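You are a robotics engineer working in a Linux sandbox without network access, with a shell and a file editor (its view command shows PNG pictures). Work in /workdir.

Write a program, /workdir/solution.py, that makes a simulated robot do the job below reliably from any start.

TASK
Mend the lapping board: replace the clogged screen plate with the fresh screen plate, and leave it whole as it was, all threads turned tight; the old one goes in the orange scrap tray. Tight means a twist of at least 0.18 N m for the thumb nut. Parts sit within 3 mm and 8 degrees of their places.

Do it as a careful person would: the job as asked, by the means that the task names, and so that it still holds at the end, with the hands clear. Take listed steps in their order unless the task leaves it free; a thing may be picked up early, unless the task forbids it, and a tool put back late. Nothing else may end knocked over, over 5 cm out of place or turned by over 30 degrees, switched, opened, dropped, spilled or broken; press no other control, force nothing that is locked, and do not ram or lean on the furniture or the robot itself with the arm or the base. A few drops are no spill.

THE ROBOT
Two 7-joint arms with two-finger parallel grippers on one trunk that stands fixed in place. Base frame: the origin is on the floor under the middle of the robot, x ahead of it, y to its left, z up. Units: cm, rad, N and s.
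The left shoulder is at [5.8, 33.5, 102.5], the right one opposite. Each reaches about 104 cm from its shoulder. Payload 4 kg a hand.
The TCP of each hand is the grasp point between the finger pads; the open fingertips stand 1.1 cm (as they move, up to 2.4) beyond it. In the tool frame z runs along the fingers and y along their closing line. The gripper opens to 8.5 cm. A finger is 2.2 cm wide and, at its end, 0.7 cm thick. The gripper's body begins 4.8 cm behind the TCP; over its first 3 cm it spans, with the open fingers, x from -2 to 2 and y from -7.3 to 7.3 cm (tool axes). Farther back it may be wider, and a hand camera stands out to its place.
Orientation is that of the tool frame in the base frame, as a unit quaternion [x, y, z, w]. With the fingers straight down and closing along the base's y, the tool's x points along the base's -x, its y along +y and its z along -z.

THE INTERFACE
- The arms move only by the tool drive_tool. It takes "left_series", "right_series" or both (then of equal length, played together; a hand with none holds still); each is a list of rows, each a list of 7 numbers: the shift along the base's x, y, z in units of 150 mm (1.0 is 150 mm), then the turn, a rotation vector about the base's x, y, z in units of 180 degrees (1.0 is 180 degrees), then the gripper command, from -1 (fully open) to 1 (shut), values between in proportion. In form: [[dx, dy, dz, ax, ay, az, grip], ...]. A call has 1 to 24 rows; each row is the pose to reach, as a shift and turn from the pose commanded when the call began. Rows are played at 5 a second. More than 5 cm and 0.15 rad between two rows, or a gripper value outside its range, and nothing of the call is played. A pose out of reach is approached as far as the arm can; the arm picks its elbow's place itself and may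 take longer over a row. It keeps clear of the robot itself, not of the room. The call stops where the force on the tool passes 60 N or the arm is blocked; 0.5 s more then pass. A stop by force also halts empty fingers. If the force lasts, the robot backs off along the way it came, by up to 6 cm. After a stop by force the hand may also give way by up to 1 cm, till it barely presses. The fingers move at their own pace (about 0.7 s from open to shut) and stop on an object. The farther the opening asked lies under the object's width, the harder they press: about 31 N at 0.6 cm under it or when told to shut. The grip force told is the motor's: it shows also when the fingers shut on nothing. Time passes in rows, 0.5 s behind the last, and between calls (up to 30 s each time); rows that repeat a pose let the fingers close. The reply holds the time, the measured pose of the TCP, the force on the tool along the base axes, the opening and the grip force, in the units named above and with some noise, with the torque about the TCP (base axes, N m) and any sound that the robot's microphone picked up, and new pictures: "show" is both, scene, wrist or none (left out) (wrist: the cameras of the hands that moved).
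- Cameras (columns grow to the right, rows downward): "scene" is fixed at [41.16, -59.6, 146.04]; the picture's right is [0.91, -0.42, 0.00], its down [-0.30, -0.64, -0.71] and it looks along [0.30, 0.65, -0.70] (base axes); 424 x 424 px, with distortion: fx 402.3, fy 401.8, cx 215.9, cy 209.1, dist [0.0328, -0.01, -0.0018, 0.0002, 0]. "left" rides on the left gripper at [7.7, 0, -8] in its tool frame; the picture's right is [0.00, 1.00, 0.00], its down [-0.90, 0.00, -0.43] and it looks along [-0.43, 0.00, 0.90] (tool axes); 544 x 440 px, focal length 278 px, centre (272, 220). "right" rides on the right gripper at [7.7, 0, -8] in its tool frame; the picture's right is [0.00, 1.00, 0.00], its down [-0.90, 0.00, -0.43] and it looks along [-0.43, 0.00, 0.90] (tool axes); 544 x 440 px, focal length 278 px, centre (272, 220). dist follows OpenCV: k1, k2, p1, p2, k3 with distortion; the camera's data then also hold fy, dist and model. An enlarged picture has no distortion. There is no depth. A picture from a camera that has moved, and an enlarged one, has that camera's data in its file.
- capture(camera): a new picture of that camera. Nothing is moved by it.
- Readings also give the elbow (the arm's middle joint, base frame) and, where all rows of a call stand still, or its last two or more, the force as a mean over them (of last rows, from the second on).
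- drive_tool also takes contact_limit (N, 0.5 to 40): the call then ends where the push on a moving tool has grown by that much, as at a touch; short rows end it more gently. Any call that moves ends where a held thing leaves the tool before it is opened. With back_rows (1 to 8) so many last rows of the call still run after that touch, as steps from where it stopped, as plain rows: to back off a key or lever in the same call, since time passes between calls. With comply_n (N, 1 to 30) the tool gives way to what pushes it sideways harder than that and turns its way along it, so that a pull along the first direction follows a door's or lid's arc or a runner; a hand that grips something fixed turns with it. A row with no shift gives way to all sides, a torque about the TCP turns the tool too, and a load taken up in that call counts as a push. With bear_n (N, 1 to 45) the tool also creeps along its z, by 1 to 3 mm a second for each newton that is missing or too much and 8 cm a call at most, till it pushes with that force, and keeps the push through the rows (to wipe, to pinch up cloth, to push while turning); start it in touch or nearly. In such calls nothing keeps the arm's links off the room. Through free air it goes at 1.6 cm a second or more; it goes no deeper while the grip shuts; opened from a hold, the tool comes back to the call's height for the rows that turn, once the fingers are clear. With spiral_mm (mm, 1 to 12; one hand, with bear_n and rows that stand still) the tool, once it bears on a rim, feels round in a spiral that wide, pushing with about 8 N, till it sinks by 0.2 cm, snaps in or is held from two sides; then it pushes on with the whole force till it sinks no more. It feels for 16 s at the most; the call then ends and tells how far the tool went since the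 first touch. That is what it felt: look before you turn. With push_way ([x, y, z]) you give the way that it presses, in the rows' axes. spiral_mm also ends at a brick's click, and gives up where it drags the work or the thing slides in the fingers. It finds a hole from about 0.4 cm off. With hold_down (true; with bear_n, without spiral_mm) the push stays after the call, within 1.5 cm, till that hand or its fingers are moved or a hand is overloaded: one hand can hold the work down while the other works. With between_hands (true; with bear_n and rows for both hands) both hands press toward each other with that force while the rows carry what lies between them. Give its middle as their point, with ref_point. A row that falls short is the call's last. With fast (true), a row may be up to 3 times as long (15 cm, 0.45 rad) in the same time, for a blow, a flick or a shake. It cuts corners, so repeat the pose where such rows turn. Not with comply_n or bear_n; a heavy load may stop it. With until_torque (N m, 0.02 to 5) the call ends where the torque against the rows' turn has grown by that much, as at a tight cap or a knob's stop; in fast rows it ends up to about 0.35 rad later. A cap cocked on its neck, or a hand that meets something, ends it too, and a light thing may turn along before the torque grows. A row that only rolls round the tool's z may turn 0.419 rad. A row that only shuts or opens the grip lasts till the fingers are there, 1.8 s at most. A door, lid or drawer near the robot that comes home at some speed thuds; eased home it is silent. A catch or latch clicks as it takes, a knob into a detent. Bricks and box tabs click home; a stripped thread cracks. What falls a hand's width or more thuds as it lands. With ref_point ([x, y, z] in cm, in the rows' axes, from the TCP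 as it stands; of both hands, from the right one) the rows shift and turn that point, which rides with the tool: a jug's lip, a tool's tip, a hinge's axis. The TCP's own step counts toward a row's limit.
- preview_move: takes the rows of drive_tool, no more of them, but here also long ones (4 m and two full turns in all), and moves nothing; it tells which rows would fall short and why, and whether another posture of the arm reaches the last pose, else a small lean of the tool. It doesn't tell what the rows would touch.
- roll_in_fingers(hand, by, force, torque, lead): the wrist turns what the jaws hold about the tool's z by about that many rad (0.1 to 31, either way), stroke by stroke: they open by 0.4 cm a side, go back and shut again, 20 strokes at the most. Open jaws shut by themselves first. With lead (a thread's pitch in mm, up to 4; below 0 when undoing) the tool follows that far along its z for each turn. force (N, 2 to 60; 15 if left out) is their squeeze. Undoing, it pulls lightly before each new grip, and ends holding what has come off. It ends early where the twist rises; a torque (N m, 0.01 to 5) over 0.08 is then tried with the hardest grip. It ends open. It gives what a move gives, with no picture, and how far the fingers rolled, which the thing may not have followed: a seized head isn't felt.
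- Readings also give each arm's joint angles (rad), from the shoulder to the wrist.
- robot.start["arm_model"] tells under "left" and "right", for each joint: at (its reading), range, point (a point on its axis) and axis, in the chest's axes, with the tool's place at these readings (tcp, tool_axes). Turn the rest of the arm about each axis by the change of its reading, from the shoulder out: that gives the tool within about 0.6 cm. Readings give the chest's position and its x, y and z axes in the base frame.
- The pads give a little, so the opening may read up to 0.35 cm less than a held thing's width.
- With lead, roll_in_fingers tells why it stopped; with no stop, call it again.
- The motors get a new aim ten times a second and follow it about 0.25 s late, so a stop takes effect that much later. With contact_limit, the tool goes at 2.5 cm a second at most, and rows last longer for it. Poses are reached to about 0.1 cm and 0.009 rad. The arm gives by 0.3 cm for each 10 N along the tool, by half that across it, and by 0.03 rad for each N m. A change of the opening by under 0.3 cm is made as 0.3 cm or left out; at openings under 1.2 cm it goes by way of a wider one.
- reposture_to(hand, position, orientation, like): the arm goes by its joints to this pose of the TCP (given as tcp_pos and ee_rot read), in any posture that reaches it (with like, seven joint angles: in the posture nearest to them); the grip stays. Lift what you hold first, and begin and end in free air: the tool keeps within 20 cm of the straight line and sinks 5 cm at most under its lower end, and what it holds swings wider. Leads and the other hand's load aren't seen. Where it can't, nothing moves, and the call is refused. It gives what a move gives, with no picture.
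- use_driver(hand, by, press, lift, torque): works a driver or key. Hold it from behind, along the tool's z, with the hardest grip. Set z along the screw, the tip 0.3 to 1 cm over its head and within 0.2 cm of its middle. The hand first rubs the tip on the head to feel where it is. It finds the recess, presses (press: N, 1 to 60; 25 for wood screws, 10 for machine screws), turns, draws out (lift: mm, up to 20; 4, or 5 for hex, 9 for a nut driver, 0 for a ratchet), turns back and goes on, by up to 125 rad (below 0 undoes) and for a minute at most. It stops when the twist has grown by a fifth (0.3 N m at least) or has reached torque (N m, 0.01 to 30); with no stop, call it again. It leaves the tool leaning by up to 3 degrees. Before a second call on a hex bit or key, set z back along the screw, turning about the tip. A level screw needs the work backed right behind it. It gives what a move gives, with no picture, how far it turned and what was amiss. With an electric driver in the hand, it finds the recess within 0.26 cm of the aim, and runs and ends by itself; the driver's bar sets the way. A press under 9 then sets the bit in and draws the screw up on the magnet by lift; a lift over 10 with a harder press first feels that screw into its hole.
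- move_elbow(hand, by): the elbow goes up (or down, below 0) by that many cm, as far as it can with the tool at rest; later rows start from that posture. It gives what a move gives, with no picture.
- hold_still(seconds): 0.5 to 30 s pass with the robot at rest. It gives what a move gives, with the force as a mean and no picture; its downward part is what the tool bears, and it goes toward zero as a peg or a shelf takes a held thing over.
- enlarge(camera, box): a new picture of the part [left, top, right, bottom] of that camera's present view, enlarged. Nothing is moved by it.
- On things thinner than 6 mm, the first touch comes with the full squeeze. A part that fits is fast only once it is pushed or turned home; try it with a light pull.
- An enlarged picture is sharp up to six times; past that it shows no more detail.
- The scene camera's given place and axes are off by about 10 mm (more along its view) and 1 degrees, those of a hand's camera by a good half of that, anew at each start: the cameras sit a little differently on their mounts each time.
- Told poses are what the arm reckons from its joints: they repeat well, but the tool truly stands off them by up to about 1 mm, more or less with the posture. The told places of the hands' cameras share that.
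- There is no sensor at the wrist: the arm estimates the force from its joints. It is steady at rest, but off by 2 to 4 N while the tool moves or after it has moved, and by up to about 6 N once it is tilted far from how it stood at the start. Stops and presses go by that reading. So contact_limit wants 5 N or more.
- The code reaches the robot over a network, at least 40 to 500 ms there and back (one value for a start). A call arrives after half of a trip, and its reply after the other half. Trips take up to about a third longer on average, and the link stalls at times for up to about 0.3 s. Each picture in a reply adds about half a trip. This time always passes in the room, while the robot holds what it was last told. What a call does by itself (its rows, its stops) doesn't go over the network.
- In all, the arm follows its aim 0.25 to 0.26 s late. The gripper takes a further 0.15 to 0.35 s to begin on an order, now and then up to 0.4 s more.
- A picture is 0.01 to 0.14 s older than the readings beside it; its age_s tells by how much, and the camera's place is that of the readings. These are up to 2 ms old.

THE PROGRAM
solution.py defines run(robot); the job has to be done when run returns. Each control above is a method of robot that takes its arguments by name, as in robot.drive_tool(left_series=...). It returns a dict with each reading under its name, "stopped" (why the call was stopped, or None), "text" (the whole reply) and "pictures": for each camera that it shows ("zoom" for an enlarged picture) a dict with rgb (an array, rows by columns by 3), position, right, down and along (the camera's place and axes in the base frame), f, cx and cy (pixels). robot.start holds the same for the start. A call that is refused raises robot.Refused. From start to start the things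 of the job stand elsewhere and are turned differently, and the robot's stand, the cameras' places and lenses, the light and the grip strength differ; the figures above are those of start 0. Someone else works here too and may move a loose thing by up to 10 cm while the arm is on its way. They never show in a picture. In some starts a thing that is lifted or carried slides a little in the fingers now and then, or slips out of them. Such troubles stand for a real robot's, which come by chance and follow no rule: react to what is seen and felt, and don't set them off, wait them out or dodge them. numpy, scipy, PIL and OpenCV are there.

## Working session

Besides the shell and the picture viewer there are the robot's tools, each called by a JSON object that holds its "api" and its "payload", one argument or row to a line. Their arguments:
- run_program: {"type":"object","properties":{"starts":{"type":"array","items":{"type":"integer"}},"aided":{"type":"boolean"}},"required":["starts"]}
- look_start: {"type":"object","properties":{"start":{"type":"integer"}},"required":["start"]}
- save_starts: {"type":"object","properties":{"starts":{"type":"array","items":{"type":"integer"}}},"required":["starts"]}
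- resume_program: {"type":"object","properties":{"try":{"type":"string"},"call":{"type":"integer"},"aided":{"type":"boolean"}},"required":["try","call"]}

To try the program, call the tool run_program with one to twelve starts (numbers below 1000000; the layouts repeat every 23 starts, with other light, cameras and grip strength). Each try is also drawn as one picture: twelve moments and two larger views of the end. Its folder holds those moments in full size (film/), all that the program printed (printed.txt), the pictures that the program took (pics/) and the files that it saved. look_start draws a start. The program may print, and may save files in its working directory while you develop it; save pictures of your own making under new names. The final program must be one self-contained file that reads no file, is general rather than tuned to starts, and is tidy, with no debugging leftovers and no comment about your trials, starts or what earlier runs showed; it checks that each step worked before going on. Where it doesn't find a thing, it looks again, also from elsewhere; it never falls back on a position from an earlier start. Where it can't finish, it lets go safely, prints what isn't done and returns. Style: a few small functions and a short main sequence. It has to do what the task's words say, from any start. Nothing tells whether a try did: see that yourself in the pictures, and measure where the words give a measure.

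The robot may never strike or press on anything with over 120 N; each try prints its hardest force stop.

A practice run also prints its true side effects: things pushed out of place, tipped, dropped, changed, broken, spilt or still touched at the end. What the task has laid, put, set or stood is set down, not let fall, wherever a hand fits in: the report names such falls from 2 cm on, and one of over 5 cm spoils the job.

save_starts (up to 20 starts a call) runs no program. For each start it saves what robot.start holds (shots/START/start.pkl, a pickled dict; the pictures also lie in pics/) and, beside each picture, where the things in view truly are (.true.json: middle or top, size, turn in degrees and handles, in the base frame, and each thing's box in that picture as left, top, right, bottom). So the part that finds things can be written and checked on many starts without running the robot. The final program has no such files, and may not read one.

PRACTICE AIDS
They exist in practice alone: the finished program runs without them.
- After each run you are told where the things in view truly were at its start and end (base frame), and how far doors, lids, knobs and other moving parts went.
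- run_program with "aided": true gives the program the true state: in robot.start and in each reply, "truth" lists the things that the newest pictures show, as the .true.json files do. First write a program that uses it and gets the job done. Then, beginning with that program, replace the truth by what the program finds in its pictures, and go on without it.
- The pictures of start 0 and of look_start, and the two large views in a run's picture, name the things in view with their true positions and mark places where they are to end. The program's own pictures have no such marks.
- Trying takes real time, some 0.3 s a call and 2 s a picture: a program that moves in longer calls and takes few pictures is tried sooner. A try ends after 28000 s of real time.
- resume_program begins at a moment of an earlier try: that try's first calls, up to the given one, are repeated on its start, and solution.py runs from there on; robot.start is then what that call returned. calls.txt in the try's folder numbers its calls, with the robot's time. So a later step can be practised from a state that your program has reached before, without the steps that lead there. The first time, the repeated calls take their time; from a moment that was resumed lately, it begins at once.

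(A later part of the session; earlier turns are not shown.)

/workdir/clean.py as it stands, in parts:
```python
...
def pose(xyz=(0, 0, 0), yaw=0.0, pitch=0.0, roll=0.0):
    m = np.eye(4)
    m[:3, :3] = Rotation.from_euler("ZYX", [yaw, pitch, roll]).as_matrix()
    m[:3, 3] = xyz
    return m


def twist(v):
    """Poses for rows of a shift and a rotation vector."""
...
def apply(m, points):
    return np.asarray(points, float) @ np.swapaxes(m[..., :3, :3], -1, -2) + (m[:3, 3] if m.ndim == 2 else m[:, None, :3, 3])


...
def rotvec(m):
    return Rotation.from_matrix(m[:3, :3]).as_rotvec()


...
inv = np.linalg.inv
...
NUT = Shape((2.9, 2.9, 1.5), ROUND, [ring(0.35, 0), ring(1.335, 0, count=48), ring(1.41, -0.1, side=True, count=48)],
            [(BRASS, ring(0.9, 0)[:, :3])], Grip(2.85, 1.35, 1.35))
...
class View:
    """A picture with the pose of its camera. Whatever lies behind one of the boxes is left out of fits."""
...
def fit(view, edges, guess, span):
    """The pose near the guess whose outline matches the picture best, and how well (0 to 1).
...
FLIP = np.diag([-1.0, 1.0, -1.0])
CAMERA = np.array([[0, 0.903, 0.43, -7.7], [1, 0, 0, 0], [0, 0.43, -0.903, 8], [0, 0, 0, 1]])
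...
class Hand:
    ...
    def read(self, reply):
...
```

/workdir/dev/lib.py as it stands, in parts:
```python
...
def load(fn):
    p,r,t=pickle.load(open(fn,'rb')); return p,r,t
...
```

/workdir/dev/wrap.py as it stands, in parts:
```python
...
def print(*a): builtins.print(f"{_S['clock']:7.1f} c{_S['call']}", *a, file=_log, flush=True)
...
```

{"api": "run_program", "payload": {
  "starts": [47,48,50,51,54,55,56,59,61,62,66,67],
  "aided": true
}}

```text
start 47: the program crashed; ended at 7 s after 3 calls; force stops 0; side effects: none; picture: runs/012_start47/film.png
truly, at the start (base frame, cm): lapping board middle [67.9, 8.7, 77.5], turned -84.0 degrees; fresh screen plate middle [68.7, 27.4, 75.6], turned 3.0 degrees; guide fence middle [67.9, 8.7, 78.0], turned -84.0 degrees; screen clamp middle [66.9, 18.6, 77.6], turned -84.0 degrees; nylon collar middle [66.9, 18.6, 79.4], turned -84.0 degrees; screen clamp middle [68.9, -1.3, 77.6], turned -84.0 degrees; nylon collar middle [68.9, -1.3, 79.4], turned -84.0 degrees; thumb nut middle [66.9, 18.6, 80.5], turned -84.0 degrees; thumb nut middle [68.9, -1.3, 80.5], turned -84.0 degrees; clogged screen plate middle [67.9, 8.7, 76.6], turned -84.0 degrees; orange scrap tray top [74.5, -25.0, 74.4], turned -90.0 degrees; plate rest middle [68.7, 27.4, 74.6], turned -87.0 degrees; scrap tray middle [74.5, -25.0, 75.4], turned -90.0 degrees; wax band pattern middle [69.9, -43.7, 76.3], turned -90.0 degrees; wax signet pattern middle [74.5, -43.7, 76.4], turned -90.0 degrees; wax band pattern middle [69.9, -47.9, 76.3], turned -90.0 degrees
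truly, at the end (base frame, cm): lapping board middle [67.9, 8.7, 77.5], turned -84.0 degrees; fresh screen plate middle [68.7, 27.4, 75.6], turned 3.0 degrees; guide fence middle [67.9, 8.7, 78.0], turned -84.0 degrees; screen clamp middle [66.9, 18.6, 77.6], turned -84.0 degrees; nylon collar middle [66.9, 18.6, 79.4], turned -84.0 degrees; screen clamp middle [68.9, -1.3, 77.6], turned -84.0 degrees; nylon collar middle [68.9, -1.3, 79.4], turned -84.0 degrees; thumb nut middle [66.9, 18.6, 80.5], turned -84.0 degrees; thumb nut middle [68.9, -1.3, 80.5], turned -84.0 degrees; clogged screen plate middle [67.9, 8.7, 76.6], turned -84.0 degrees; orange scrap tray top [74.5, -25.0, 74.4], turned -90.0 degrees; scrap tray middle [74.5, -25.0, 75.4], turned -90.0 degrees; wax band pattern middle [69.9, -43.7, 76.3], turned -90.0 degrees; plate rest middle [68.7, 27.4, 74.6], turned -87.0 degrees; wax signet pattern middle [74.5, -43.7, 76.4], turned -90.0 degrees; wax bezel pattern middle [79.1, -43.7, 76.6], turned -90.0 degrees
Traceback (most recent call last):
  File "solution.py", line 1072, in run
    try: _run(_Robot(robot))
         ~~~~^^^^^^^^^^^^^^^
  File "solution.py", line 978, in run
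    mend(bench)
    ~~~~^^^^^^^
  File "solution.py", line 1077, in mend
    bench.survey()
    ~~~~~~~~~~~~^^
  File "solution.py", line 651, in survey
    shots.append((hand, hand.view()))
                        ~~~~~~~~~^^
  File "solution.py", line 539, in view
    picture = self.read(self.robot.capture(camera=self.side))["pictures"][self.side]
              ~~~~~~~~~^^^^^^^^^^^^^^^^^^^^^^^^^^^^^^^^^^^^^^
  File "solution.py", line 1001, in read
    return _read(self, reply)
  File "solution.py", line 406, in read
    self.at = pose(reply[self.side + "_tcp_pos"])
                   ~~~~~^^^^^^^^^^^^^^^^^^^^^^^^
KeyError: 'right_tcp_pos'

start 48: the program crashed; ended at 7 s after 3 calls; force stops 0; side effects: none; picture: runs/012_start48/film.png
truly, at the start (base frame, cm): lapping board middle [72.3, 12.7, 77.5], turned -108.0 degrees; fresh screen plate middle [78.9, 38.9, 75.6], turned -18.0 degrees; guide fence middle [72.3, 12.7, 78.0], turned -108.0 degrees; screen clamp middle [75.4, 22.2, 77.6], turned -108.0 degrees; nylon collar middle [75.4, 22.2, 79.4], turned -108.0 degrees; screen clamp middle [69.1, 3.2, 77.6], turned -108.0 degrees; nylon collar middle [69.1, 3.2, 79.4], turned -108.0 degrees; thumb nut middle [75.4, 22.2, 80.5], turned -108.0 degrees; thumb nut middle [69.1, 3.2, 80.5], turned -108.0 degrees; clogged screen plate middle [72.3, 12.7, 76.6], turned -108.0 degrees; orange scrap tray top [69.5, -15.0, 74.4], turned -90.0 degrees; scrap tray middle [69.5, -15.0, 75.4], turned -90.0 degrees; wax band pattern middle [64.9, -33.7, 76.3], turned -90.0 degrees; wax signet pattern middle [69.5, -33.7, 76.4], turned -90.0 degrees; wax band pattern middle [64.9, -37.9, 76.3], turned -90.0 degrees; wax signet pattern middle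 [69.5, -37.9, 76.4], turned -90.0 degrees
truly, at the end (base frame, cm): lapping board middle [72.3, 12.7, 77.5], turned -108.0 degrees; fresh screen plate middle [78.9, 38.9, 75.6], turned -18.0 degrees; guide fence middle [72.3, 12.7, 78.0], turned -108.0 degrees; screen clamp middle [75.4, 22.2, 77.6], turned -108.0 degrees; nylon collar middle [75.4, 22.2, 79.4], turned -108.0 degrees; screen clamp middle [69.1, 3.2, 77.6], turned -108.0 degrees; nylon collar middle [69.1, 3.2, 79.4], turned -108.0 degrees; thumb nut middle [75.4, 22.2, 80.5], turned -108.0 degrees; thumb nut middle [69.1, 3.2, 80.5], turned -108.0 degrees; clogged screen plate middle [72.3, 12.7, 76.6], turned -108.0 degrees; orange scrap tray top [69.5, -15.0, 74.4], turned -90.0 degrees; wax band pattern middle [64.9, -33.7, 76.3], turned -90.0 degrees; wax signet pattern middle [69.5, -33.7, 76.4], turned -90.0 degrees; scrap tray middle [69.5, -15.0, 75.4], turned -90.0 degrees; wax bezel pattern middle [74.1, -33.7, 76.6], turned -90.0 degrees; wax band pattern middle [64.9, -37.9, 76.3], turned -90.0 degrees
Traceback (most recent call last):
  File "solution.py", line 1072, in run
    try: _run(_Robot(robot))
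         ~~~~^^^^^^^^^^^^^^^
  File "solution.py", line 978, in run
    mend(bench)
    ~~~~^^^^^^^
  File "solution.py", line 1077, in mend
    bench.survey()
    ~~~~~~~~~~~~^^
  File "solution.py", line 651, in survey
    shots.append((hand, hand.view()))
                        ~~~~~~~~~^^
  File "solution.py", line 539, in view
    picture = self.read(self.robot.capture(camera=self.side))["pictures"][self.side]
              ~~~~~~~~~^^^^^^^^^^^^^^^^^^^^^^^^^^^^^^^^^^^^^^
  File "solution.py", line 1001, in read
    return _read(self, reply)
  File "solution.py", line 406, in read
    self.at = pose(reply[self.side + "_tcp_pos"])
                   ~~~~~^^^^^^^^^^^^^^^^^^^^^^^^
KeyError: 'right_tcp_pos'

start 50: the program crashed; ended at 7 s after 3 calls; force stops 0; side effects: none; picture: runs/012_start50/film.png
truly, at the start (base frame, cm): lapping board middle [73.1, 12.6, 77.5], turned -91.0 degrees; fresh screen plate middle [65.9, 30.4, 75.6], turned 3.0 degrees; guide fence middle [73.1, 12.6, 78.0], turned -91.0 degrees; screen clamp middle [73.4, 22.6, 77.6], turned -91.0 degrees; nylon collar middle [73.4, 22.6, 79.4], turned -91.0 degrees; screen clamp middle [72.8, 2.6, 77.6], turned -91.0 degrees; nylon collar middle [72.8, 2.6, 79.4], turned -91.0 degrees; thumb nut middle [73.4, 22.6, 80.5], turned -91.0 degrees; thumb nut middle [72.8, 2.6, 80.5], turned -91.0 degrees; clogged screen plate middle [73.1, 12.6, 76.6], turned -91.0 degrees; orange scrap tray top [69.5, -20.0, 74.4], turned -90.0 degrees; plate rest middle [65.9, 30.4, 74.6], turned -87.0 degrees; scrap tray middle [69.5, -20.0, 75.4], turned -90.0 degrees
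truly, at the end (base frame, cm): lapping board middle [73.1, 12.6, 77.5], turned -91.0 degrees; fresh screen plate middle [65.9, 30.4, 75.6], turned 3.0 degrees; guide fence middle [73.1, 12.6, 78.0], turned -91.0 degrees; screen clamp middle [73.4, 22.6, 77.6], turned -91.0 degrees; nylon collar middle [73.4, 22.6, 79.4], turned -91.0 degrees; screen clamp middle [72.8, 2.6, 77.6], turned -91.0 degrees; nylon collar middle [72.8, 2.6, 79.4], turned -91.0 degrees; thumb nut middle [73.4, 22.6, 80.5], turned -91.0 degrees; thumb nut middle [72.8, 2.6, 80.5], turned -91.0 degrees; clogged screen plate middle [73.1, 12.6, 76.6], turned -91.0 degrees; orange scrap tray top [69.5, -20.0, 74.4], turned -90.0 degrees; scrap tray middle [69.5, -20.0, 75.4], turned -90.0 degrees; wax band pattern middle [64.9, -38.7, 76.3], turned -90.0 degrees; wax signet pattern middle [69.5, -38.7, 76.4], turned -90.0 degrees; wax bezel pattern middle [74.1, -38.7, 76.6], turned -90.0 degrees; wax band pattern middle [64.9, -42.9, 76.3], turned -90.0 degrees
Traceback (most recent call last):
  File "solution.py", line 1072, in run
    try: _run(_Robot(robot))
         ~~~~^^^^^^^^^^^^^^^
  File "solution.py", line 978, in run
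    mend(bench)
    ~~~~^^^^^^^
  File "solution.py", line 1077, in mend
    bench.survey()
    ~~~~~~~~~~~~^^
  File "solution.py", line 651, in survey
    shots.append((hand, hand.view()))
                        ~~~~~~~~~^^
  File "solution.py", line 539, in view
    picture = self.read(self.robot.capture(camera=self.side))["pictures"][self.side]
              ~~~~~~~~~^^^^^^^^^^^^^^^^^^^^^^^^^^^^^^^^^^^^^^
  File "solution.py", line 1001, in read
    return _read(self, reply)
  File "solution.py", line 406, in read
    self.at = pose(reply[self.side + "_tcp_pos"])
                   ~~~~~^^^^^^^^^^^^^^^^^^^^^^^^
KeyError: 'right_tcp_pos'

start 51: the program crashed; ended at 8 s after 3 calls; force stops 0; side effects: none; picture: runs/012_start51/film.png
truly, at the start (base frame, cm): lapping board middle [67.8, -2.3, 77.5], turned -95.0 degrees; fresh screen plate middle [68.4, 24.8, 75.6], turned -5.0 degrees; guide fence middle [67.8, -2.3, 78.0], turned -95.0 degrees; screen clamp middle [68.8, 7.7, 77.6], turned -95.0 degrees; nylon collar middle [68.8, 7.7, 79.4], turned -95.0 degrees; screen clamp middle [66.9, -12.2, 77.6], turned -95.0 degrees; nylon collar middle [66.9, -12.2, 79.4], turned -95.0 degrees; thumb nut middle [68.8, 7.7, 80.5], turned -95.0 degrees; thumb nut middle [66.9, -12.2, 80.5], turned -95.0 degrees; clogged screen plate middle [67.8, -2.3, 76.6], turned -95.0 degrees; orange scrap tray top [69.5, -30.0, 74.4], turned -90.0 degrees; scrap tray middle [69.5, -30.0, 75.4], turned -90.0 degrees; wax band pattern middle [64.9, -48.7, 76.3], turned -90.0 degrees; plate rest middle [68.4, 24.8, 74.6], turned -95.0 degrees; wax signet pattern middle [69.5, -48.7, 76.4], turned -90.0 degrees
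truly, at the end (base frame, cm): lapping board middle [67.8, -2.3, 77.5], turned -95.0 degrees; fresh screen plate middle [68.4, 24.8, 75.6], turned -5.0 degrees; guide fence middle [67.8, -2.3, 78.0], turned -95.0 degrees; screen clamp middle [68.8, 7.7, 77.6], turned -95.0 degrees; nylon collar middle [68.8, 7.7, 79.4], turned -95.0 degrees; screen clamp middle [66.9, -12.2, 77.6], turned -95.0 degrees; nylon collar middle [66.9, -12.2, 79.4], turned -95.0 degrees; thumb nut middle [68.8, 7.7, 80.5], turned -95.0 degrees; thumb nut middle [66.9, -12.2, 80.5], turned -95.0 degrees; clogged screen plate middle [67.8, -2.3, 76.6], turned -95.0 degrees; orange scrap tray top [69.5, -30.0, 74.4], turned -90.0 degrees; scrap tray middle [69.5, -30.0, 75.4], turned -90.0 degrees; wax band pattern middle [64.9, -48.7, 76.3], turned -90.0 degrees; wax signet pattern middle [69.5, -48.7, 76.4], turned -90.0 degrees; wax bezel pattern middle [74.1, -48.7, 76.6], turned -90.0 degrees; wax band pattern middle [64.9, -52.9, 76.3], turned -90.0 degrees
Traceback (most recent call last):
  File "solution.py", line 1072, in run
    try: _run(_Robot(robot))
         ~~~~^^^^^^^^^^^^^^^
  File "solution.py", line 978, in run
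    mend(bench)
    ~~~~^^^^^^^
  File "solution.py", line 1077, in mend
    bench.survey()
    ~~~~~~~~~~~~^^
  File "solution.py", line 651, in survey
    shots.append((hand, hand.view()))
                        ~~~~~~~~~^^
  File "solution.py", line 539, in view
    picture = self.read(self.robot.capture(camera=self.side))["pictures"][self.side]
              ~~~~~~~~~^^^^^^^^^^^^^^^^^^^^^^^^^^^^^^^^^^^^^^
  File "solution.py", line 1001, in read
    return _read(self, reply)
  File "solution.py", line 406, in read
    self.at = pose(reply[self.side + "_tcp_pos"])
                   ~~~~~^^^^^^^^^^^^^^^^^^^^^^^^
KeyError: 'right_tcp_pos'

start 54: the program crashed; ended at 7 s after 3 calls; force stops 0; side effects: none; picture: runs/012_start54/film.png
truly, at the start (base frame, cm): lapping board middle [58.8, 6.4, 77.5], turned -94.0 degrees; fresh screen plate middle [63.9, 25.3, 75.6], turned -3.0 degrees; guide fence middle [58.8, 6.4, 78.0], turned -94.0 degrees; screen clamp middle [59.5, 16.4, 77.6], turned -94.0 degrees; nylon collar middle [59.5, 16.4, 79.4], turned -94.0 degrees; screen clamp middle [58.1, -3.6, 77.6], turned -94.0 degrees; nylon collar middle [58.1, -3.6, 79.4], turned -94.0 degrees; thumb nut middle [59.5, 16.4, 80.5], turned -94.0 degrees; thumb nut middle [58.1, -3.6, 80.5], turned -94.0 degrees; clogged screen plate middle [58.8, 6.4, 76.6], turned -94.0 degrees; orange scrap tray top [69.5, -20.0, 74.4], turned -90.0 degrees; plate rest middle [63.9, 25.3, 74.6], turned -93.0 degrees; scrap tray middle [69.5, -20.0, 75.4], turned -90.0 degrees; wax band pattern middle [64.9, -38.7, 76.3], turned -90.0 degrees; wax signet pattern middle [69.5, -38.7, 76.4], turned -90.0 degrees; wax band pattern middle [64.9, -42.9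, 76.3], turned -90.0 degrees
truly, at the end (base frame, cm): lapping board middle [58.8, 6.4, 77.5], turned -94.0 degrees; fresh screen plate middle [63.9, 25.3, 75.6], turned -3.0 degrees; guide fence middle [58.8, 6.4, 78.0], turned -94.0 degrees; screen clamp middle [59.5, 16.4, 77.6], turned -94.0 degrees; nylon collar middle [59.5, 16.4, 79.4], turned -94.0 degrees; screen clamp middle [58.1, -3.6, 77.6], turned -94.0 degrees; nylon collar middle [58.1, -3.6, 79.4], turned -94.0 degrees; thumb nut middle [59.5, 16.4, 80.5], turned -94.0 degrees; thumb nut middle [58.1, -3.6, 80.5], turned -94.0 degrees; clogged screen plate middle [58.8, 6.4, 76.6], turned -94.0 degrees; orange scrap tray top [69.5, -20.0, 74.4], turned -90.0 degrees; plate rest middle [63.9, 25.3, 74.6], turned -93.0 degrees; scrap tray middle [69.5, -20.0, 75.4], turned -90.0 degrees; wax band pattern middle [64.9, -38.7, 76.3], turned -90.0 degrees; wax signet pattern middle [69.5, -38.7, 76.4], turned -90.0 degrees; wax bezel pattern middle [74.1, -38.7, 76.6], turned -90.0 degrees
Traceback (most recent call last):
  File "solution.py", line 1072, in run
    try: _run(_Robot(robot))
         ~~~~^^^^^^^^^^^^^^^
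  File "solution.py", line 978, in run
    mend(bench)
    ~~~~^^^^^^^
  File "solution.py", line 1077, in mend
    bench.survey()
    ~~~~~~~~~~~~^^
  File "solution.py", line 651, in survey
    shots.append((hand, hand.view()))
                        ~~~~~~~~~^^
  File "solution.py", line 539, in view
    picture = self.read(self.robot.capture(camera=self.side))["pictures"][self.side]
              ~~~~~~~~~^^^^^^^^^^^^^^^^^^^^^^^^^^^^^^^^^^^^^^
  File "solution.py", line 1001, in read
    return _read(self, reply)
  File "solution.py", line 406, in read
    self.at = pose(reply[self.side + "_tcp_pos"])
                   ~~~~~^^^^^^^^^^^^^^^^^^^^^^^^
KeyError: 'right_tcp_pos'

start 55: the program crashed; ended at 7 s after 3 calls; force stops 0; side effects: none; picture: runs/012_start55/film.png
truly, at the start (base frame, cm): lapping board middle [69.8, -2.7, 77.5], turned -96.0 degrees; fresh screen plate middle [70.7, 24.3, 75.6], turned -6.0 degrees; guide fence middle [69.8, -2.7, 78.0], turned -96.0 degrees; screen clamp middle [70.9, 7.2, 77.6], turned -96.0 degrees; nylon collar middle [70.9, 7.2, 79.4], turned -96.0 degrees; screen clamp middle [68.8, -12.7, 77.6], turned -96.0 degrees; nylon collar middle [68.8, -12.7, 79.4], turned -96.0 degrees; thumb nut middle [70.9, 7.2, 80.5], turned -96.0 degrees; thumb nut middle [68.8, -12.7, 80.5], turned -96.0 degrees; clogged screen plate middle [69.8, -2.7, 76.6], turned -96.0 degrees; orange scrap tray top [69.5, -25.0, 74.4], turned -90.0 degrees; wax band pattern middle [64.9, -43.7, 76.3], turned -90.0 degrees; scrap tray middle [69.5, -25.0, 75.4], turned -90.0 degrees; wax band pattern middle [64.9, -47.9, 76.3], turned -90.0 degrees; wax signet pattern middle [69.5, -43.7, 76.4], turned -90.0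 degrees; wax signet pattern middle [69.5, -47.9, 76.4], turned -90.0 degrees
truly, at the end (base frame, cm): lapping board middle [69.8, -2.7, 77.5], turned -96.0 degrees; fresh screen plate middle [70.7, 24.3, 75.6], turned -6.0 degrees; guide fence middle [69.8, -2.7, 78.0], turned -96.0 degrees; screen clamp middle [70.9, 7.2, 77.6], turned -96.0 degrees; nylon collar middle [70.9, 7.2, 79.4], turned -96.0 degrees; screen clamp middle [68.8, -12.7, 77.6], turned -96.0 degrees; nylon collar middle [68.8, -12.7, 79.4], turned -96.0 degrees; thumb nut middle [70.9, 7.2, 80.5], turned -96.0 degrees; thumb nut middle [68.8, -12.7, 80.5], turned -96.0 degrees; clogged screen plate middle [69.8, -2.7, 76.6], turned -96.0 degrees; orange scrap tray top [69.5, -25.0, 74.4], turned -90.0 degrees; scrap tray middle [69.5, -25.0, 75.4], turned -90.0 degrees; wax band pattern middle [64.9, -43.7, 76.3], turned -90.0 degrees; wax signet pattern middle [69.5, -43.7, 76.4], turned -90.0 degrees; wax bezel pattern middle [74.1, -43.7, 76.6], turned -90.0 degrees; wax band pattern middle [64.9, -47.9, 76.3], turned -90.0 degrees
Traceback (most recent call last):
  File "solution.py", line 1072, in run
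    try: _run(_Robot(robot))
         ~~~~^^^^^^^^^^^^^^^
  File "solution.py", line 978, in run
    mend(bench)
    ~~~~^^^^^^^
  File "solution.py", line 1077, in mend
    bench.survey()
    ~~~~~~~~~~~~^^
  File "solution.py", line 651, in survey
    shots.append((hand, hand.view()))
                        ~~~~~~~~~^^
  File "solution.py", line 539, in view
    picture = self.read(self.robot.capture(camera=self.side))["pictures"][self.side]
              ~~~~~~~~~^^^^^^^^^^^^^^^^^^^^^^^^^^^^^^^^^^^^^^
  File "solution.py", line 1001, in read
    return _read(self, reply)
  File "solution.py", line 406, in read
    self.at = pose(reply[self.side + "_tcp_pos"])
                   ~~~~~^^^^^^^^^^^^^^^^^^^^^^^^
KeyError: 'right_tcp_pos'

start 56: the program crashed; ended at 3 s after 3 calls; force stops 0; side effects: none; picture: runs/012_start56/film.png
truly, at the start (base frame, cm): lapping board middle [69.4, -5.6, 77.5], turned -104.0 degrees; fresh screen plate middle [74.0, 21.1, 75.6], turned -14.0 degrees; guide fence middle [69.4, -5.6, 78.0], turned -104.0 degrees; screen clamp middle [71.8, 4.1, 77.6], turned -104.0 degrees; nylon collar middle [71.8, 4.1, 79.4], turned -104.0 degrees; screen clamp middle [67.0, -15.3, 77.6], turned -104.0 degrees; nylon collar middle [67.0, -15.3, 79.4], turned -104.0 degrees; thumb nut middle [71.8, 4.1, 80.5], turned -104.0 degrees; thumb nut middle [67.0, -15.3, 80.5], turned -104.0 degrees; clogged screen plate middle [69.4, -5.6, 76.6], turned -104.0 degrees; orange scrap tray top [74.5, -30.0, 74.4], turned -90.0 degrees; wax band pattern middle [69.9, -48.7, 76.3], turned -90.0 degrees; plate rest middle [74.0, 21.1, 74.6], turned -104.0 degrees; wax signet pattern middle [74.5, -48.7, 76.4], turned -90.0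 degrees; scrap tray middle [74.5, -30.0, 75.4], turned -90.0 degrees; wax band pattern middle [69.9, -57.1, 76.3], turned -90.0 degrees
truly, at the end (base frame, cm): lapping board middle [69.4, -5.6, 77.5], turned -104.0 degrees; fresh screen plate middle [74.0, 21.1, 75.6], turned -14.0 degrees; guide fence middle [69.4, -5.6, 78.0], turned -104.0 degrees; screen clamp middle [71.8, 4.1, 77.6], turned -104.0 degrees; nylon collar middle [71.8, 4.1, 79.4], turned -104.0 degrees; screen clamp middle [67.0, -15.3, 77.6], turned -104.0 degrees; nylon collar middle [67.0, -15.3, 79.4], turned -104.0 degrees; thumb nut middle [71.8, 4.1, 80.5], turned -104.0 degrees; thumb nut middle [67.0, -15.3, 80.5], turned -104.0 degrees; clogged screen plate middle [69.4, -5.6, 76.6], turned -104.0 degrees; orange scrap tray top [74.5, -30.0, 74.4], turned -90.0 degrees; wax band pattern middle [69.9, -48.7, 76.3], turned -90.0 degrees; scrap tray middle [74.5, -30.0, 75.4], turned -90.0 degrees; plate rest middle [74.0, 21.1, 74.6], turned -104.0 degrees; wax signet pattern middle [74.5, -48.7, 76.4], turned -90.0 degrees; wax band pattern middle [69.9, -52.9, 76.3], turned -90.0 degrees
Traceback (most recent call last):
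  File "solution.py", line 1072, in run
    try: _run(_Robot(robot))
         ~~~~^^^^^^^^^^^^^^^
  File "solution.py", line 978, in run
    mend(bench)
    ~~~~^^^^^^^
  File "solution.py", line 1077, in mend
    bench.survey()
    ~~~~~~~~~~~~^^
  File "solution.py", line 651, in survey
    shots.append((hand, hand.view()))
                        ~~~~~~~~~^^
  File "solution.py", line 539, in view
    picture = self.read(self.robot.capture(camera=self.side))["pictures"][self.side]
              ~~~~~~~~~^^^^^^^^^^^^^^^^^^^^^^^^^^^^^^^^^^^^^^
  File "solution.py", line 1001, in read
    return _read(self, reply)
  File "solution.py", line 406, in read
    self.at = pose(reply[self.side + "_tcp_pos"])
                   ~~~~~^^^^^^^^^^^^^^^^^^^^^^^^
KeyError: 'right_tcp_pos'

start 59: the program crashed; ended at 7 s after 3 calls; force stops 0; side effects: none; picture: runs/012_start59/film.png
truly, at the start (base frame, cm): lapping board middle [68.8, 30.5, 77.5], turned -80.0 degrees; fresh screen plate middle [70.4, 49.4, 75.6], turned 9.0 degrees; guide fence middle [68.8, 30.5, 78.0], turned -80.0 degrees; screen clamp middle [67.1, 40.4, 77.6], turned -80.0 degrees; nylon collar middle [67.1, 40.4, 79.4], turned -80.0 degrees; screen clamp middle [70.6, 20.7, 77.6], turned -80.0 degrees; nylon collar middle [70.6, 20.7, 79.4], turned -80.0 degrees; thumb nut middle [67.1, 40.4, 80.5], turned -80.0 degrees; thumb nut middle [70.6, 20.7, 80.5], turned -80.0 degrees; clogged screen plate middle [68.8, 30.5, 76.6], turned -80.0 degrees; orange scrap tray top [69.5, -10.0, 74.4], turned -90.0 degrees; plate rest middle [70.4, 49.4, 74.6], turned -81.0 degrees; scrap tray middle [69.5, -10.0, 75.4], turned -90.0 degrees
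truly, at the end (base frame, cm): lapping board middle [68.8, 30.5, 77.5], turned -80.0 degrees; fresh screen plate middle [70.4, 49.4, 75.6], turned 9.0 degrees; guide fence middle [68.8, 30.5, 78.0], turned -80.0 degrees; screen clamp middle [67.1, 40.4, 77.6], turned -80.0 degrees; nylon collar middle [67.1, 40.4, 79.4], turned -80.0 degrees; screen clamp middle [70.6, 20.7, 77.6], turned -80.0 degrees; nylon collar middle [70.6, 20.7, 79.4], turned -80.0 degrees; thumb nut middle [67.1, 40.4, 80.5], turned -80.0 degrees; thumb nut middle [70.6, 20.7, 80.5], turned -80.0 degrees; clogged screen plate middle [68.8, 30.5, 76.6], turned -80.0 degrees; orange scrap tray top [69.5, -10.0, 74.4], turned -90.0 degrees; wax band pattern middle [64.9, -28.7, 76.3], turned -90.0 degrees; plate rest middle [70.4, 49.4, 74.6], turned -81.0 degrees; wax signet pattern middle [69.5, -28.7, 76.4], turned -90.0 degrees; wax band pattern middle [64.9, -32.9, 76.3], turned -90.0 degrees; wax signet pattern middle [69.5, -32.9, 76.4], turned -90.0 degrees
Traceback (most recent call last):
  File "solution.py", line 1072, in run
    try: _run(_Robot(robot))
         ~~~~^^^^^^^^^^^^^^^
  File "solution.py", line 978, in run
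    mend(bench)
    ~~~~^^^^^^^
  File "solution.py", line 1077, in mend
    bench.survey()
    ~~~~~~~~~~~~^^
  File "solution.py", line 651, in survey
    shots.append((hand, hand.view()))
                        ~~~~~~~~~^^
  File "solution.py", line 539, in view
    picture = self.read(self.robot.capture(camera=self.side))["pictures"][self.side]
              ~~~~~~~~~^^^^^^^^^^^^^^^^^^^^^^^^^^^^^^^^^^^^^^
  File "solution.py", line 1001, in read
    return _read(self, reply)
  File "solution.py", line 406, in read
    self.at = pose(reply[self.side + "_tcp_pos"])
                   ~~~~~^^^^^^^^^^^^^^^^^^^^^^^^
KeyError: 'right_tcp_pos'

start 61: the program crashed; ended at 7 s after 3 calls; force stops 0; side effects: none; picture: runs/012_start61/film.png
truly, at the start (base frame, cm): lapping board middle [66.9, 9.7, 77.5], turned -108.0 degrees; fresh screen plate middle [73.4, 36.0, 75.6], turned -18.0 degrees; guide fence middle [66.9, 9.7, 78.0], turned -108.0 degrees; screen clamp middle [70.0, 19.2, 77.6], turned -108.0 degrees; nylon collar middle [70.0, 19.2, 79.4], turned -108.0 degrees; screen clamp middle [63.7, 0.2, 77.6], turned -108.0 degrees; nylon collar middle [63.7, 0.2, 79.4], turned -108.0 degrees; thumb nut middle [70.0, 19.2, 80.5], turned -108.0 degrees; thumb nut middle [63.7, 0.2, 80.5], turned -108.0 degrees; clogged screen plate middle [66.9, 9.7, 76.6], turned -108.0 degrees; orange scrap tray top [74.5, -15.0, 74.4], turned -90.0 degrees; plate rest middle [73.4, 36.0, 74.6], turned -108.0 degrees; wax band pattern middle [69.9, -33.7, 76.3], turned -90.0 degrees; wax band pattern middle [69.9, -37.9, 76.3], turned -90.0 degrees; wax signet pattern middle [74.5, -33.7, 76.4], turned -90.0 degrees; scrap tray middle [74.5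, -15.0, 75.4], turned -90.0 degrees
truly, at the end (base frame, cm): lapping board middle [66.9, 9.7, 77.5], turned -108.0 degrees; fresh screen plate middle [73.4, 36.0, 75.6], turned -18.0 degrees; guide fence middle [66.9, 9.7, 78.0], turned -108.0 degrees; screen clamp middle [70.0, 19.2, 77.6], turned -108.0 degrees; nylon collar middle [70.0, 19.2, 79.4], turned -108.0 degrees; screen clamp middle [63.7, 0.2, 77.6], turned -108.0 degrees; nylon collar middle [63.7, 0.2, 79.4], turned -108.0 degrees; thumb nut middle [70.0, 19.2, 80.5], turned -108.0 degrees; thumb nut middle [63.7, 0.2, 80.5], turned -108.0 degrees; clogged screen plate middle [66.9, 9.7, 76.6], turned -108.0 degrees; orange scrap tray top [74.5, -15.0, 74.4], turned -90.0 degrees; plate rest middle [73.4, 36.0, 74.6], turned -108.0 degrees; wax band pattern middle [69.9, -33.7, 76.3], turned -90.0 degrees; wax signet pattern middle [74.5, -33.7, 76.4], turned -90.0 degrees; wax band pattern middle [69.9, -37.9, 76.3], turned -90.0 degrees; scrap tray middle [74.5, -15.0, 75.4], turned -90.0 degrees
Traceback (most recent call last):
  File "solution.py", line 1072, in run
    try: _run(_Robot(robot))
         ~~~~^^^^^^^^^^^^^^^
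  File "solution.py", line 978, in run
    mend(bench)
    ~~~~^^^^^^^
  File "solution.py", line 1077, in mend
    bench.survey()
    ~~~~~~~~~~~~^^
  File "solution.py", line 651, in survey
    shots.append((hand, hand.view()))
                        ~~~~~~~~~^^
  File "solution.py", line 539, in view
    picture = self.read(self.robot.capture(camera=self.side))["pictures"][self.side]
              ~~~~~~~~~^^^^^^^^^^^^^^^^^^^^^^^^^^^^^^^^^^^^^^
  File "solution.py", line 1001, in read
    return _read(self, reply)
  File "solution.py", line 406, in read
    self.at = pose(reply[self.side + "_tcp_pos"])
                   ~~~~~^^^^^^^^^^^^^^^^^^^^^^^^
KeyError: 'right_tcp_pos'

start 62: the program crashed; ended at 7 s after 3 calls; force stops 0; side effects: none; picture: runs/012_start62/film.png
truly, at the start (base frame, cm): lapping board middle [72.7, 6.8, 77.5], turned -98.0 degrees; fresh screen plate middle [74.3, 33.8, 75.6], turned -8.0 degrees; guide fence middle [72.7, 6.8, 78.0], turned -98.0 degrees; screen clamp middle [74.0, 16.7, 77.6], turned -98.0 degrees; nylon collar middle [74.0, 16.7, 79.4], turned -98.0 degrees; screen clamp middle [71.4, -3.1, 77.6], turned -98.0 degrees; nylon collar middle [71.4, -3.1, 79.4], turned -98.0 degrees; thumb nut middle [74.0, 16.7, 80.5], turned -98.0 degrees; thumb nut middle [71.4, -3.1, 80.5], turned -98.0 degrees; clogged screen plate middle [72.7, 6.8, 76.6], turned -98.0 degrees; orange scrap tray top [69.5, -20.0, 74.4], turned -90.0 degrees; scrap tray middle [69.5, -20.0, 75.4], turned -90.0 degrees; wax band pattern middle [64.9, -38.7, 76.3], turned -90.0 degrees; wax signet pattern middle [69.5, -38.7, 76.4], turned -90.0 degrees; wax band pattern middle [64.9, -42.9, 76.3], turned -90.0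 degrees; plate rest middle [74.3, 33.8, 74.6], turned -98.0 degrees
truly, at the end (base frame, cm): lapping board middle [72.7, 6.8, 77.5], turned -98.0 degrees; fresh screen plate middle [74.3, 33.8, 75.6], turned -8.0 degrees; guide fence middle [72.7, 6.8, 78.0], turned -98.0 degrees; screen clamp middle [74.0, 16.7, 77.6], turned -98.0 degrees; nylon collar middle [74.0, 16.7, 79.4], turned -98.0 degrees; screen clamp middle [71.4, -3.1, 77.6], turned -98.0 degrees; nylon collar middle [71.4, -3.1, 79.4], turned -98.0 degrees; thumb nut middle [74.0, 16.7, 80.5], turned -98.0 degrees; thumb nut middle [71.4, -3.1, 80.5], turned -98.0 degrees; clogged screen plate middle [72.7, 6.8, 76.6], turned -98.0 degrees; orange scrap tray top [69.5, -20.0, 74.4], turned -90.0 degrees; scrap tray middle [69.5, -20.0, 75.4], turned -90.0 degrees; wax band pattern middle [64.9, -38.7, 76.3], turned -90.0 degrees; wax signet pattern middle [69.5, -38.7, 76.4], turned -90.0 degrees; wax bezel pattern middle [74.1, -38.7, 76.6], turned -90.0 degrees; wax band pattern middle [64.9, -42.9, 76.3], turned -90.0 degrees
Traceback (most recent call last):
  File "solution.py", line 1072, in run
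    try: _run(_Robot(robot))
         ~~~~^^^^^^^^^^^^^^^
  File "solution.py", line 978, in run
    mend(bench)
    ~~~~^^^^^^^
  File "solution.py", line 1077, in mend
    bench.survey()
    ~~~~~~~~~~~~^^
  File "solution.py", line 651, in survey
    shots.append((hand, hand.view()))
                        ~~~~~~~~~^^
  File "solution.py", line 539, in view
    picture = self.read(self.robot.capture(camera=self.side))["pictures"][self.side]
              ~~~~~~~~~^^^^^^^^^^^^^^^^^^^^^^^^^^^^^^^^^^^^^^
  File "solution.py", line 1001, in read
    return _read(self, reply)
  File "solution.py", line 406, in read
    self.at = pose(reply[self.side + "_tcp_pos"])
                   ~~~~~^^^^^^^^^^^^^^^^^^^^^^^^
KeyError: 'right_tcp_pos'

start 66: the program crashed; ended at 7 s after 3 calls; force stops 0; side effects: none; picture: runs/012_start66/film.png
truly, at the start (base frame, cm): lapping board middle [67.8, -8.6, 77.5], turned -92.0 degrees; fresh screen plate middle [66.7, 18.4, 75.6], turned -2.0 degrees; guide fence middle [67.8, -8.6, 78.0], turned -92.0 degrees; screen clamp middle [68.1, 1.4, 77.6], turned -92.0 degrees; nylon collar middle [68.1, 1.4, 79.4], turned -92.0 degrees; screen clamp middle [67.4, -18.6, 77.6], turned -92.0 degrees; nylon collar middle [67.4, -18.6, 79.4], turned -92.0 degrees; thumb nut middle [68.1, 1.4, 80.5], turned -92.0 degrees; thumb nut middle [67.4, -18.6, 80.5], turned -92.0 degrees; clogged screen plate middle [67.8, -8.6, 76.6], turned -92.0 degrees; orange scrap tray top [69.5, -30.0, 74.4], turned -90.0 degrees; plate rest middle [66.7, 18.4, 74.6], turned -92.0 degrees; scrap tray middle [69.5, -30.0, 75.4], turned -90.0 degrees; wax band pattern middle [64.9, -48.7, 76.3], turned -90.0 degrees; wax signet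 pattern middle [69.5, -48.7, 76.4], turned -90.0 degrees; wax band pattern middle [64.9, -52.9, 76.3], turned -90.0 degrees
truly, at the end (base frame, cm): lapping board middle [67.8, -8.6, 77.5], turned -92.0 degrees; fresh screen plate middle [66.7, 18.4, 75.6], turned -2.0 degrees; guide fence middle [67.8, -8.6, 78.0], turned -92.0 degrees; screen clamp middle [68.1, 1.4, 77.6], turned -92.0 degrees; nylon collar middle [68.1, 1.4, 79.4], turned -92.0 degrees; screen clamp middle [67.4, -18.6, 77.6], turned -92.0 degrees; nylon collar middle [67.4, -18.6, 79.4], turned -92.0 degrees; thumb nut middle [68.1, 1.4, 80.5], turned -92.0 degrees; thumb nut middle [67.4, -18.6, 80.5], turned -92.0 degrees; clogged screen plate middle [67.8, -8.6, 76.6], turned -92.0 degrees; orange scrap tray top [69.5, -30.0, 74.4], turned -90.0 degrees; scrap tray middle [69.5, -30.0, 75.4], turned -90.0 degrees; plate rest middle [66.7, 18.4, 74.6], turned -92.0 degrees; wax band pattern middle [64.9, -48.7, 76.3], turned -90.0 degrees; wax signet pattern middle [69.5, -48.7, 76.4], turned -90.0 degrees; wax bezel pattern middle [74.1, -48.7, 76.6], turned -90.0 degrees
Traceback (most recent call last):
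  File "solution.py", line 1072, in run
    try: _run(_Robot(robot))
         ~~~~^^^^^^^^^^^^^^^
  File "solution.py", line 978, in run
    mend(bench)
    ~~~~^^^^^^^
  File "solution.py", line 1077, in mend
    bench.survey()
    ~~~~~~~~~~~~^^
  File "solution.py", line 651, in survey
    shots.append((hand, hand.view()))
                        ~~~~~~~~~^^
  File "solution.py", line 539, in view
    picture = self.read(self.robot.capture(camera=self.side))["pictures"][self.side]
              ~~~~~~~~~^^^^^^^^^^^^^^^^^^^^^^^^^^^^^^^^^^^^^^
  File "solution.py", line 1001, in read
    return _read(self, reply)
  File "solution.py", line 406, in read
    self.at = pose(reply[self.side + "_tcp_pos"])
                   ~~~~~^^^^^^^^^^^^^^^^^^^^^^^^
KeyError: 'right_tcp_pos'

start 67: the program crashed; ended at 7 s after 3 calls; force stops 0; side effects: none; picture: runs/012_start67/film.png
truly, at the start (base frame, cm): lapping board middle [69.0, 9.7, 77.5], turned -85.0 degrees; fresh screen plate middle [64.5, 36.4, 75.6], turned 5.0 degrees; guide fence middle [69.0, 9.7, 78.0], turned -85.0 degrees; screen clamp middle [68.1, 19.7, 77.6], turned -85.0 degrees; nylon collar middle [68.1, 19.7, 79.4], turned -85.0 degrees; screen clamp middle [70.0, -0.3, 77.6], turned -85.0 degrees; nylon collar middle [70.0, -0.3, 79.4], turned -85.0 degrees; thumb nut middle [68.1, 19.7, 80.5], turned -85.0 degrees; thumb nut middle [70.0, -0.3, 80.5], turned -85.0 degrees; clogged screen plate middle [69.0, 9.7, 76.6], turned -85.0 degrees; orange scrap tray top [69.5, -20.0, 74.4], turned -90.0 degrees; scrap tray middle [69.5, -20.0, 75.4], turned -90.0 degrees; wax band pattern middle [64.9, -38.7, 76.3], turned -90.0 degrees; wax signet pattern middle [69.5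, -38.7, 76.4], turned -90.0 degrees; wax band pattern middle [64.9, -42.9, 76.3], turned -90.0 degrees; wax bezel pattern middle [74.1, -38.7, 76.6], turned -90.0 degrees
truly, at the end (base frame, cm): lapping board middle [69.0, 9.7, 77.5], turned -85.0 degrees; fresh screen plate middle [64.5, 36.4, 75.6], turned 5.0 degrees; guide fence middle [69.0, 9.7, 78.0], turned -85.0 degrees; screen clamp middle [68.1, 19.7, 77.6], turned -85.0 degrees; nylon collar middle [68.1, 19.7, 79.4], turned -85.0 degrees; screen clamp middle [70.0, -0.3, 77.6], turned -85.0 degrees; nylon collar middle [70.0, -0.3, 79.4], turned -85.0 degrees; thumb nut middle [68.1, 19.7, 80.5], turned -85.0 degrees; thumb nut middle [70.0, -0.3, 80.5], turned -85.0 degrees; clogged screen plate middle [69.0, 9.7, 76.6], turned -85.0 degrees; orange scrap tray top [69.5, -20.0, 74.4], turned -90.0 degrees; scrap tray middle [69.5, -20.0, 75.4], turned -90.0 degrees; wax band pattern middle [64.9, -38.7, 76.3], turned -90.0 degrees; wax signet pattern middle [69.5, -38.7, 76.4], turned -90.0 degrees; wax bezel pattern middle [74.1, -38.7, 76.6], turned -90.0 degrees; wax band pattern middle [64.9, -42.9, 76.3], turned -90.0 degrees
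Traceback (most recent call last):
  File "solution.py", line 1072, in run
    try: _run(_Robot(robot))
         ~~~~^^^^^^^^^^^^^^^
  File "solution.py", line 978, in run
    mend(bench)
    ~~~~^^^^^^^
  File "solution.py", line 1077, in mend
    bench.survey()
    ~~~~~~~~~~~~^^
  File "solution.py", line 651, in survey
    shots.append((hand, hand.view()))
                        ~~~~~~~~~^^
  File "solution.py", line 539, in view
    picture = self.read(self.robot.capture(camera=self.side))["pictures"][self.side]
              ~~~~~~~~~^^^^^^^^^^^^^^^^^^^^^^^^^^^^^^^^^^^^^^
  File "solution.py", line 1001, in read
    return _read(self, reply)
  File "solution.py", line 406, in read
    self.at = pose(reply[self.side + "_tcp_pos"])
                   ~~~~~^^^^^^^^^^^^^^^^^^^^^^^^
KeyError: 'right_tcp_pos'
```

```bash
cd /workdir && rm -rf runs/012_* && python3 - <<'EOF'
exec(open('/workdir/clean.py').read())
import pickle
M=[]
for s in range(40):
    st=pickle.load(open(f'/workdir/shots/{s}/start.pkl','rb'))
    for c in ('left','right'):
        at=pose(st[c+'_tcp_pos']); at[:3,:3]=Rotation.from_quat(st[c+'_ee_rot']).as_matrix()@FLIP
        M.append(inv(at)@View(st['pictures'][c],np.eye(4)).told)
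print(np.round(np.mean(M,0),4),np.round(np.std(M,0),4), {st['pictures']['left']['f']})
print([pickle.load(open(f'/workdir/shots/{s}/start.pkl','rb'))['pictures']['left']['f'] for s in range(12)])
EOF
```

```text
[[-0.0000e+00  9.0270e-01  4.3020e-01 -7.7020e+00]
 [ 1.0000e+00  1.0000e-04 -1.0000e-04  2.1000e-03]
 [-1.0000e-04  4.3020e-01 -9.0270e-01  7.9966e+00]
 [ 0.0000e+00  0.0000e+00  0.0000e+00  1.0000e+00]] [[0.0011 0.0005 0.001  0.0818]
 [0.     0.001  0.001  0.0862]
 [0.0009 0.001  0.0005 0.0556]
 [0.     0.     0.     0.    ]] {278.0}
[278.0, 278.0, 278.0, 278.0, 278.0, 278.0, 278.0, 278.0, 278.0, 278.0, 278.0, 278.0]
```

```bash
cd /workdir && python3 - <<'EOF'
exec(open('/workdir/clean.py').read())
import pickle
def off(p,r,c='left'):
    at=pose(r[c+'_tcp_pos']); at[:3,:3]=Rotation.from_quat(r[c+'_ee_rot']).as_matrix()@FLIP
    d=View(p,np.eye(4)).told@inv(CAMERA); d=inv(at)@d
    return np.r_[d[:3,3],rotvec(d)*10]
for s in (0,8,12):
    st=pickle.load(open(f'/workdir/shots/{s}/start.pkl','rb')); print(s,'start',np.round(off(st['pictures']['left'],st),3))
    for k in range(8):
        p,r,t=pickle.load(open(f'/workdir/runs/011_start{s}/cal{k}.pkl','rb')); print('   ',np.round(off(p,r),3))
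EOF
grep err runs/011_start0/log.txt
```

```text
0 start [ 0.046  0.093  0.059 -0.007 -0.01  -0.002]
    [-0.004 -0.115  0.039  0.009 -0.016 -0.002]
    [-0.023 -0.133  0.072 -0.003 -0.014 -0.01 ]
    [-0.031 -0.111  0.031  0.012 -0.013 -0.015]
    [ 0.114 -0.058  0.029  0.008 -0.009  0.013]
    [-0.087 -0.016  0.059 -0.011 -0.01   0.002]
    [-0.071  0.052  0.024  0.    -0.013 -0.005]
    [-0.029 -0.109  0.025 -0.008  0.002 -0.012]
    [ 0.001 -0.094  0.032 -0.001 -0.001 -0.009]
8 start [-0.069  0.134  0.062  0.008 -0.022  0.021]
    [ 0.056 -0.145  0.049 -0.015  0.003  0.005]
    [ 0.066 -0.114  0.038 -0.014 -0.003  0.015]
    [ 0.121 -0.126  0.044 -0.009  0.002  0.004]
    [ 0.187  0.033  0.055 -0.001 -0.003  0.001]
    [-0.097 -0.101  0.04  -0.005 -0.002  0.   ]
    [-0.122 -0.03   0.045  0.014  0.    -0.006]
    [ 0.099 -0.112  0.052  0.001 -0.001  0.01 ]
    [ 0.111 -0.101  0.054 -0.016 -0.003 -0.01 ]
12 start [-0.058  0.136  0.056  0.003  0.     0.012]
    [ 0.051 -0.134  0.054 -0.006 -0.031  0.006]
    [ 0.058 -0.133  0.032 -0.006 -0.021  0.001]
    [ 0.064 -0.134  0.065  0.004 -0.018  0.003]
    [ 0.146  0.019  0.057  0.022 -0.006  0.007]
    [-0.086 -0.068  0.062 -0.005 -0.018  0.009]
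    [-0.142  0.01   0.04  -0.004  0.     0.004]
    [ 0.064 -0.133  0.079  0.003 -0.023 -0.014]
    [ 0.096 -0.129  0.076  0.005 -0.005  0.017]
err [ 0.05  0.02 -0.07] [ 0.05  0.03 -0.01] [ 0.05  0.03 -0.01]
err [-0.08 -0.02 -0.04] [-0.07 -0.05 -0.03] [-0.07 -0.05 -0.03]
err [0.01 0.01 0.05] [ 0.01  0.02 -0.01] [ 0.01  0.02 -0.01]
err [0.1  0.02 0.01] [ 0.06 -0.01  0.03] [ 0.06 -0.01  0.03]
err [-0.04 -0.04 -0.05] [-0.03 -0.01 -0.01] [-0.03 -0.01 -0.01]
err [ 0.05 -0.    0.04] [0.   0.05 0.02] [0.   0.05 0.02]
err [-0.01 -0.02  0.04] [0.   0.   0.03] [0.   0.   0.03]
err [-0.05 -0.04 -0.18] [-0.04 -0.03 -0.01] [-0.04 -0.03 -0.01]
```

```bash
cd /workdir && cat > dev/t7.py <<'EOF'
exec(open('/workdir/clean.py').read())
import pickle
CAMERA=np.array([[0, 0.9027, 0.4302, -7.7], [1, 0, 0, 0], [0, 0.4302, -0.9027, 8], [0, 0, 0, 1]])
def calib(obs,S):
    def res(x):
        r=[]
        for told,pc in obs:
            c=told@twist(x[:6]); q=apply(inv(c),[x[6],x[7],81.3]); r+=list((q[:2]-pc[:2]*q[2]/pc[2])/0.02)
        return np.r_[r,x[:3]/0.6,x[3:6]/0.012]
    return least_squares(res,np.r_[np.zeros(6),S[:2]])
for s in (0,8,12,13,15,19):
    A=[];B=[];C=[]
    for k in range(8):
        p,r,t=pickle.load(open(f'/workdir/runs/011_start{s}/cal{k}.pkl','rb'))
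        S=np.array(sorted([x for x in t if x['name']=='thumb nut'],key=lambda t:t['centre'][1])[-1]['centre'])+[0,0,.8] if k==0 else S
        v=View(p,np.eye(4)); at,sc=fit(v,NUT.edges,pose(S),[1.5,1.5,1,0,0,0]); pc=apply(inv(v.told),at[:3,3])
        h=pose(r['left_tcp_pos']); h[:3,:3]=Rotation.from_quat(r['left_ee_rot']).as_matrix()@FLIP
        h2=v.told@inv(CAMERA); h2[:3,3]=h[:3,3]
        A.append((v.told,pc)); B.append((h@CAMERA,pc)); C.append((h2@CAMERA,pc))
    print(s,*[f"{n}: off {np.round(so.x[6:]-S[:2],2)} rms {np.std(so.fun[:-6])*.02:.3f}" for n,so in (('picture',calib(A,S)),('reading',calib(B,S)),('mixed',calib(C,S)))])
EOF
python3 dev/t7.py
```

```text
0 picture: off [0.07 0.26] rms 0.007 reading: off [0.05 0.16] rms 0.010 mixed: off [0.05 0.15] rms 0.010
8 picture: off [-0.19  0.1 ] rms 0.012 reading: off [-0.11 -0.03] rms 0.009 mixed: off [-0.11 -0.03] rms 0.008
12 picture: off [-0.14  0.12] rms 0.009 reading: off [-0.07 -0.01] rms 0.011 mixed: off [-0.08 -0.01] rms 0.011
13 picture: off [-0.09 -0.18] rms 0.012 reading: off [ 0.02 -0.08] rms 0.008 mixed: off [ 0.02 -0.08] rms 0.008
15 picture: off [0.03 0.11] rms 0.012 reading: off [-0.   -0.02] rms 0.006 mixed: off [-0.01 -0.02] rms 0.006
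19 picture: off [-0.07  0.02] rms 0.008 reading: off [0.04 0.08] rms 0.013 mixed: off [0.04 0.09] rms 0.011
```

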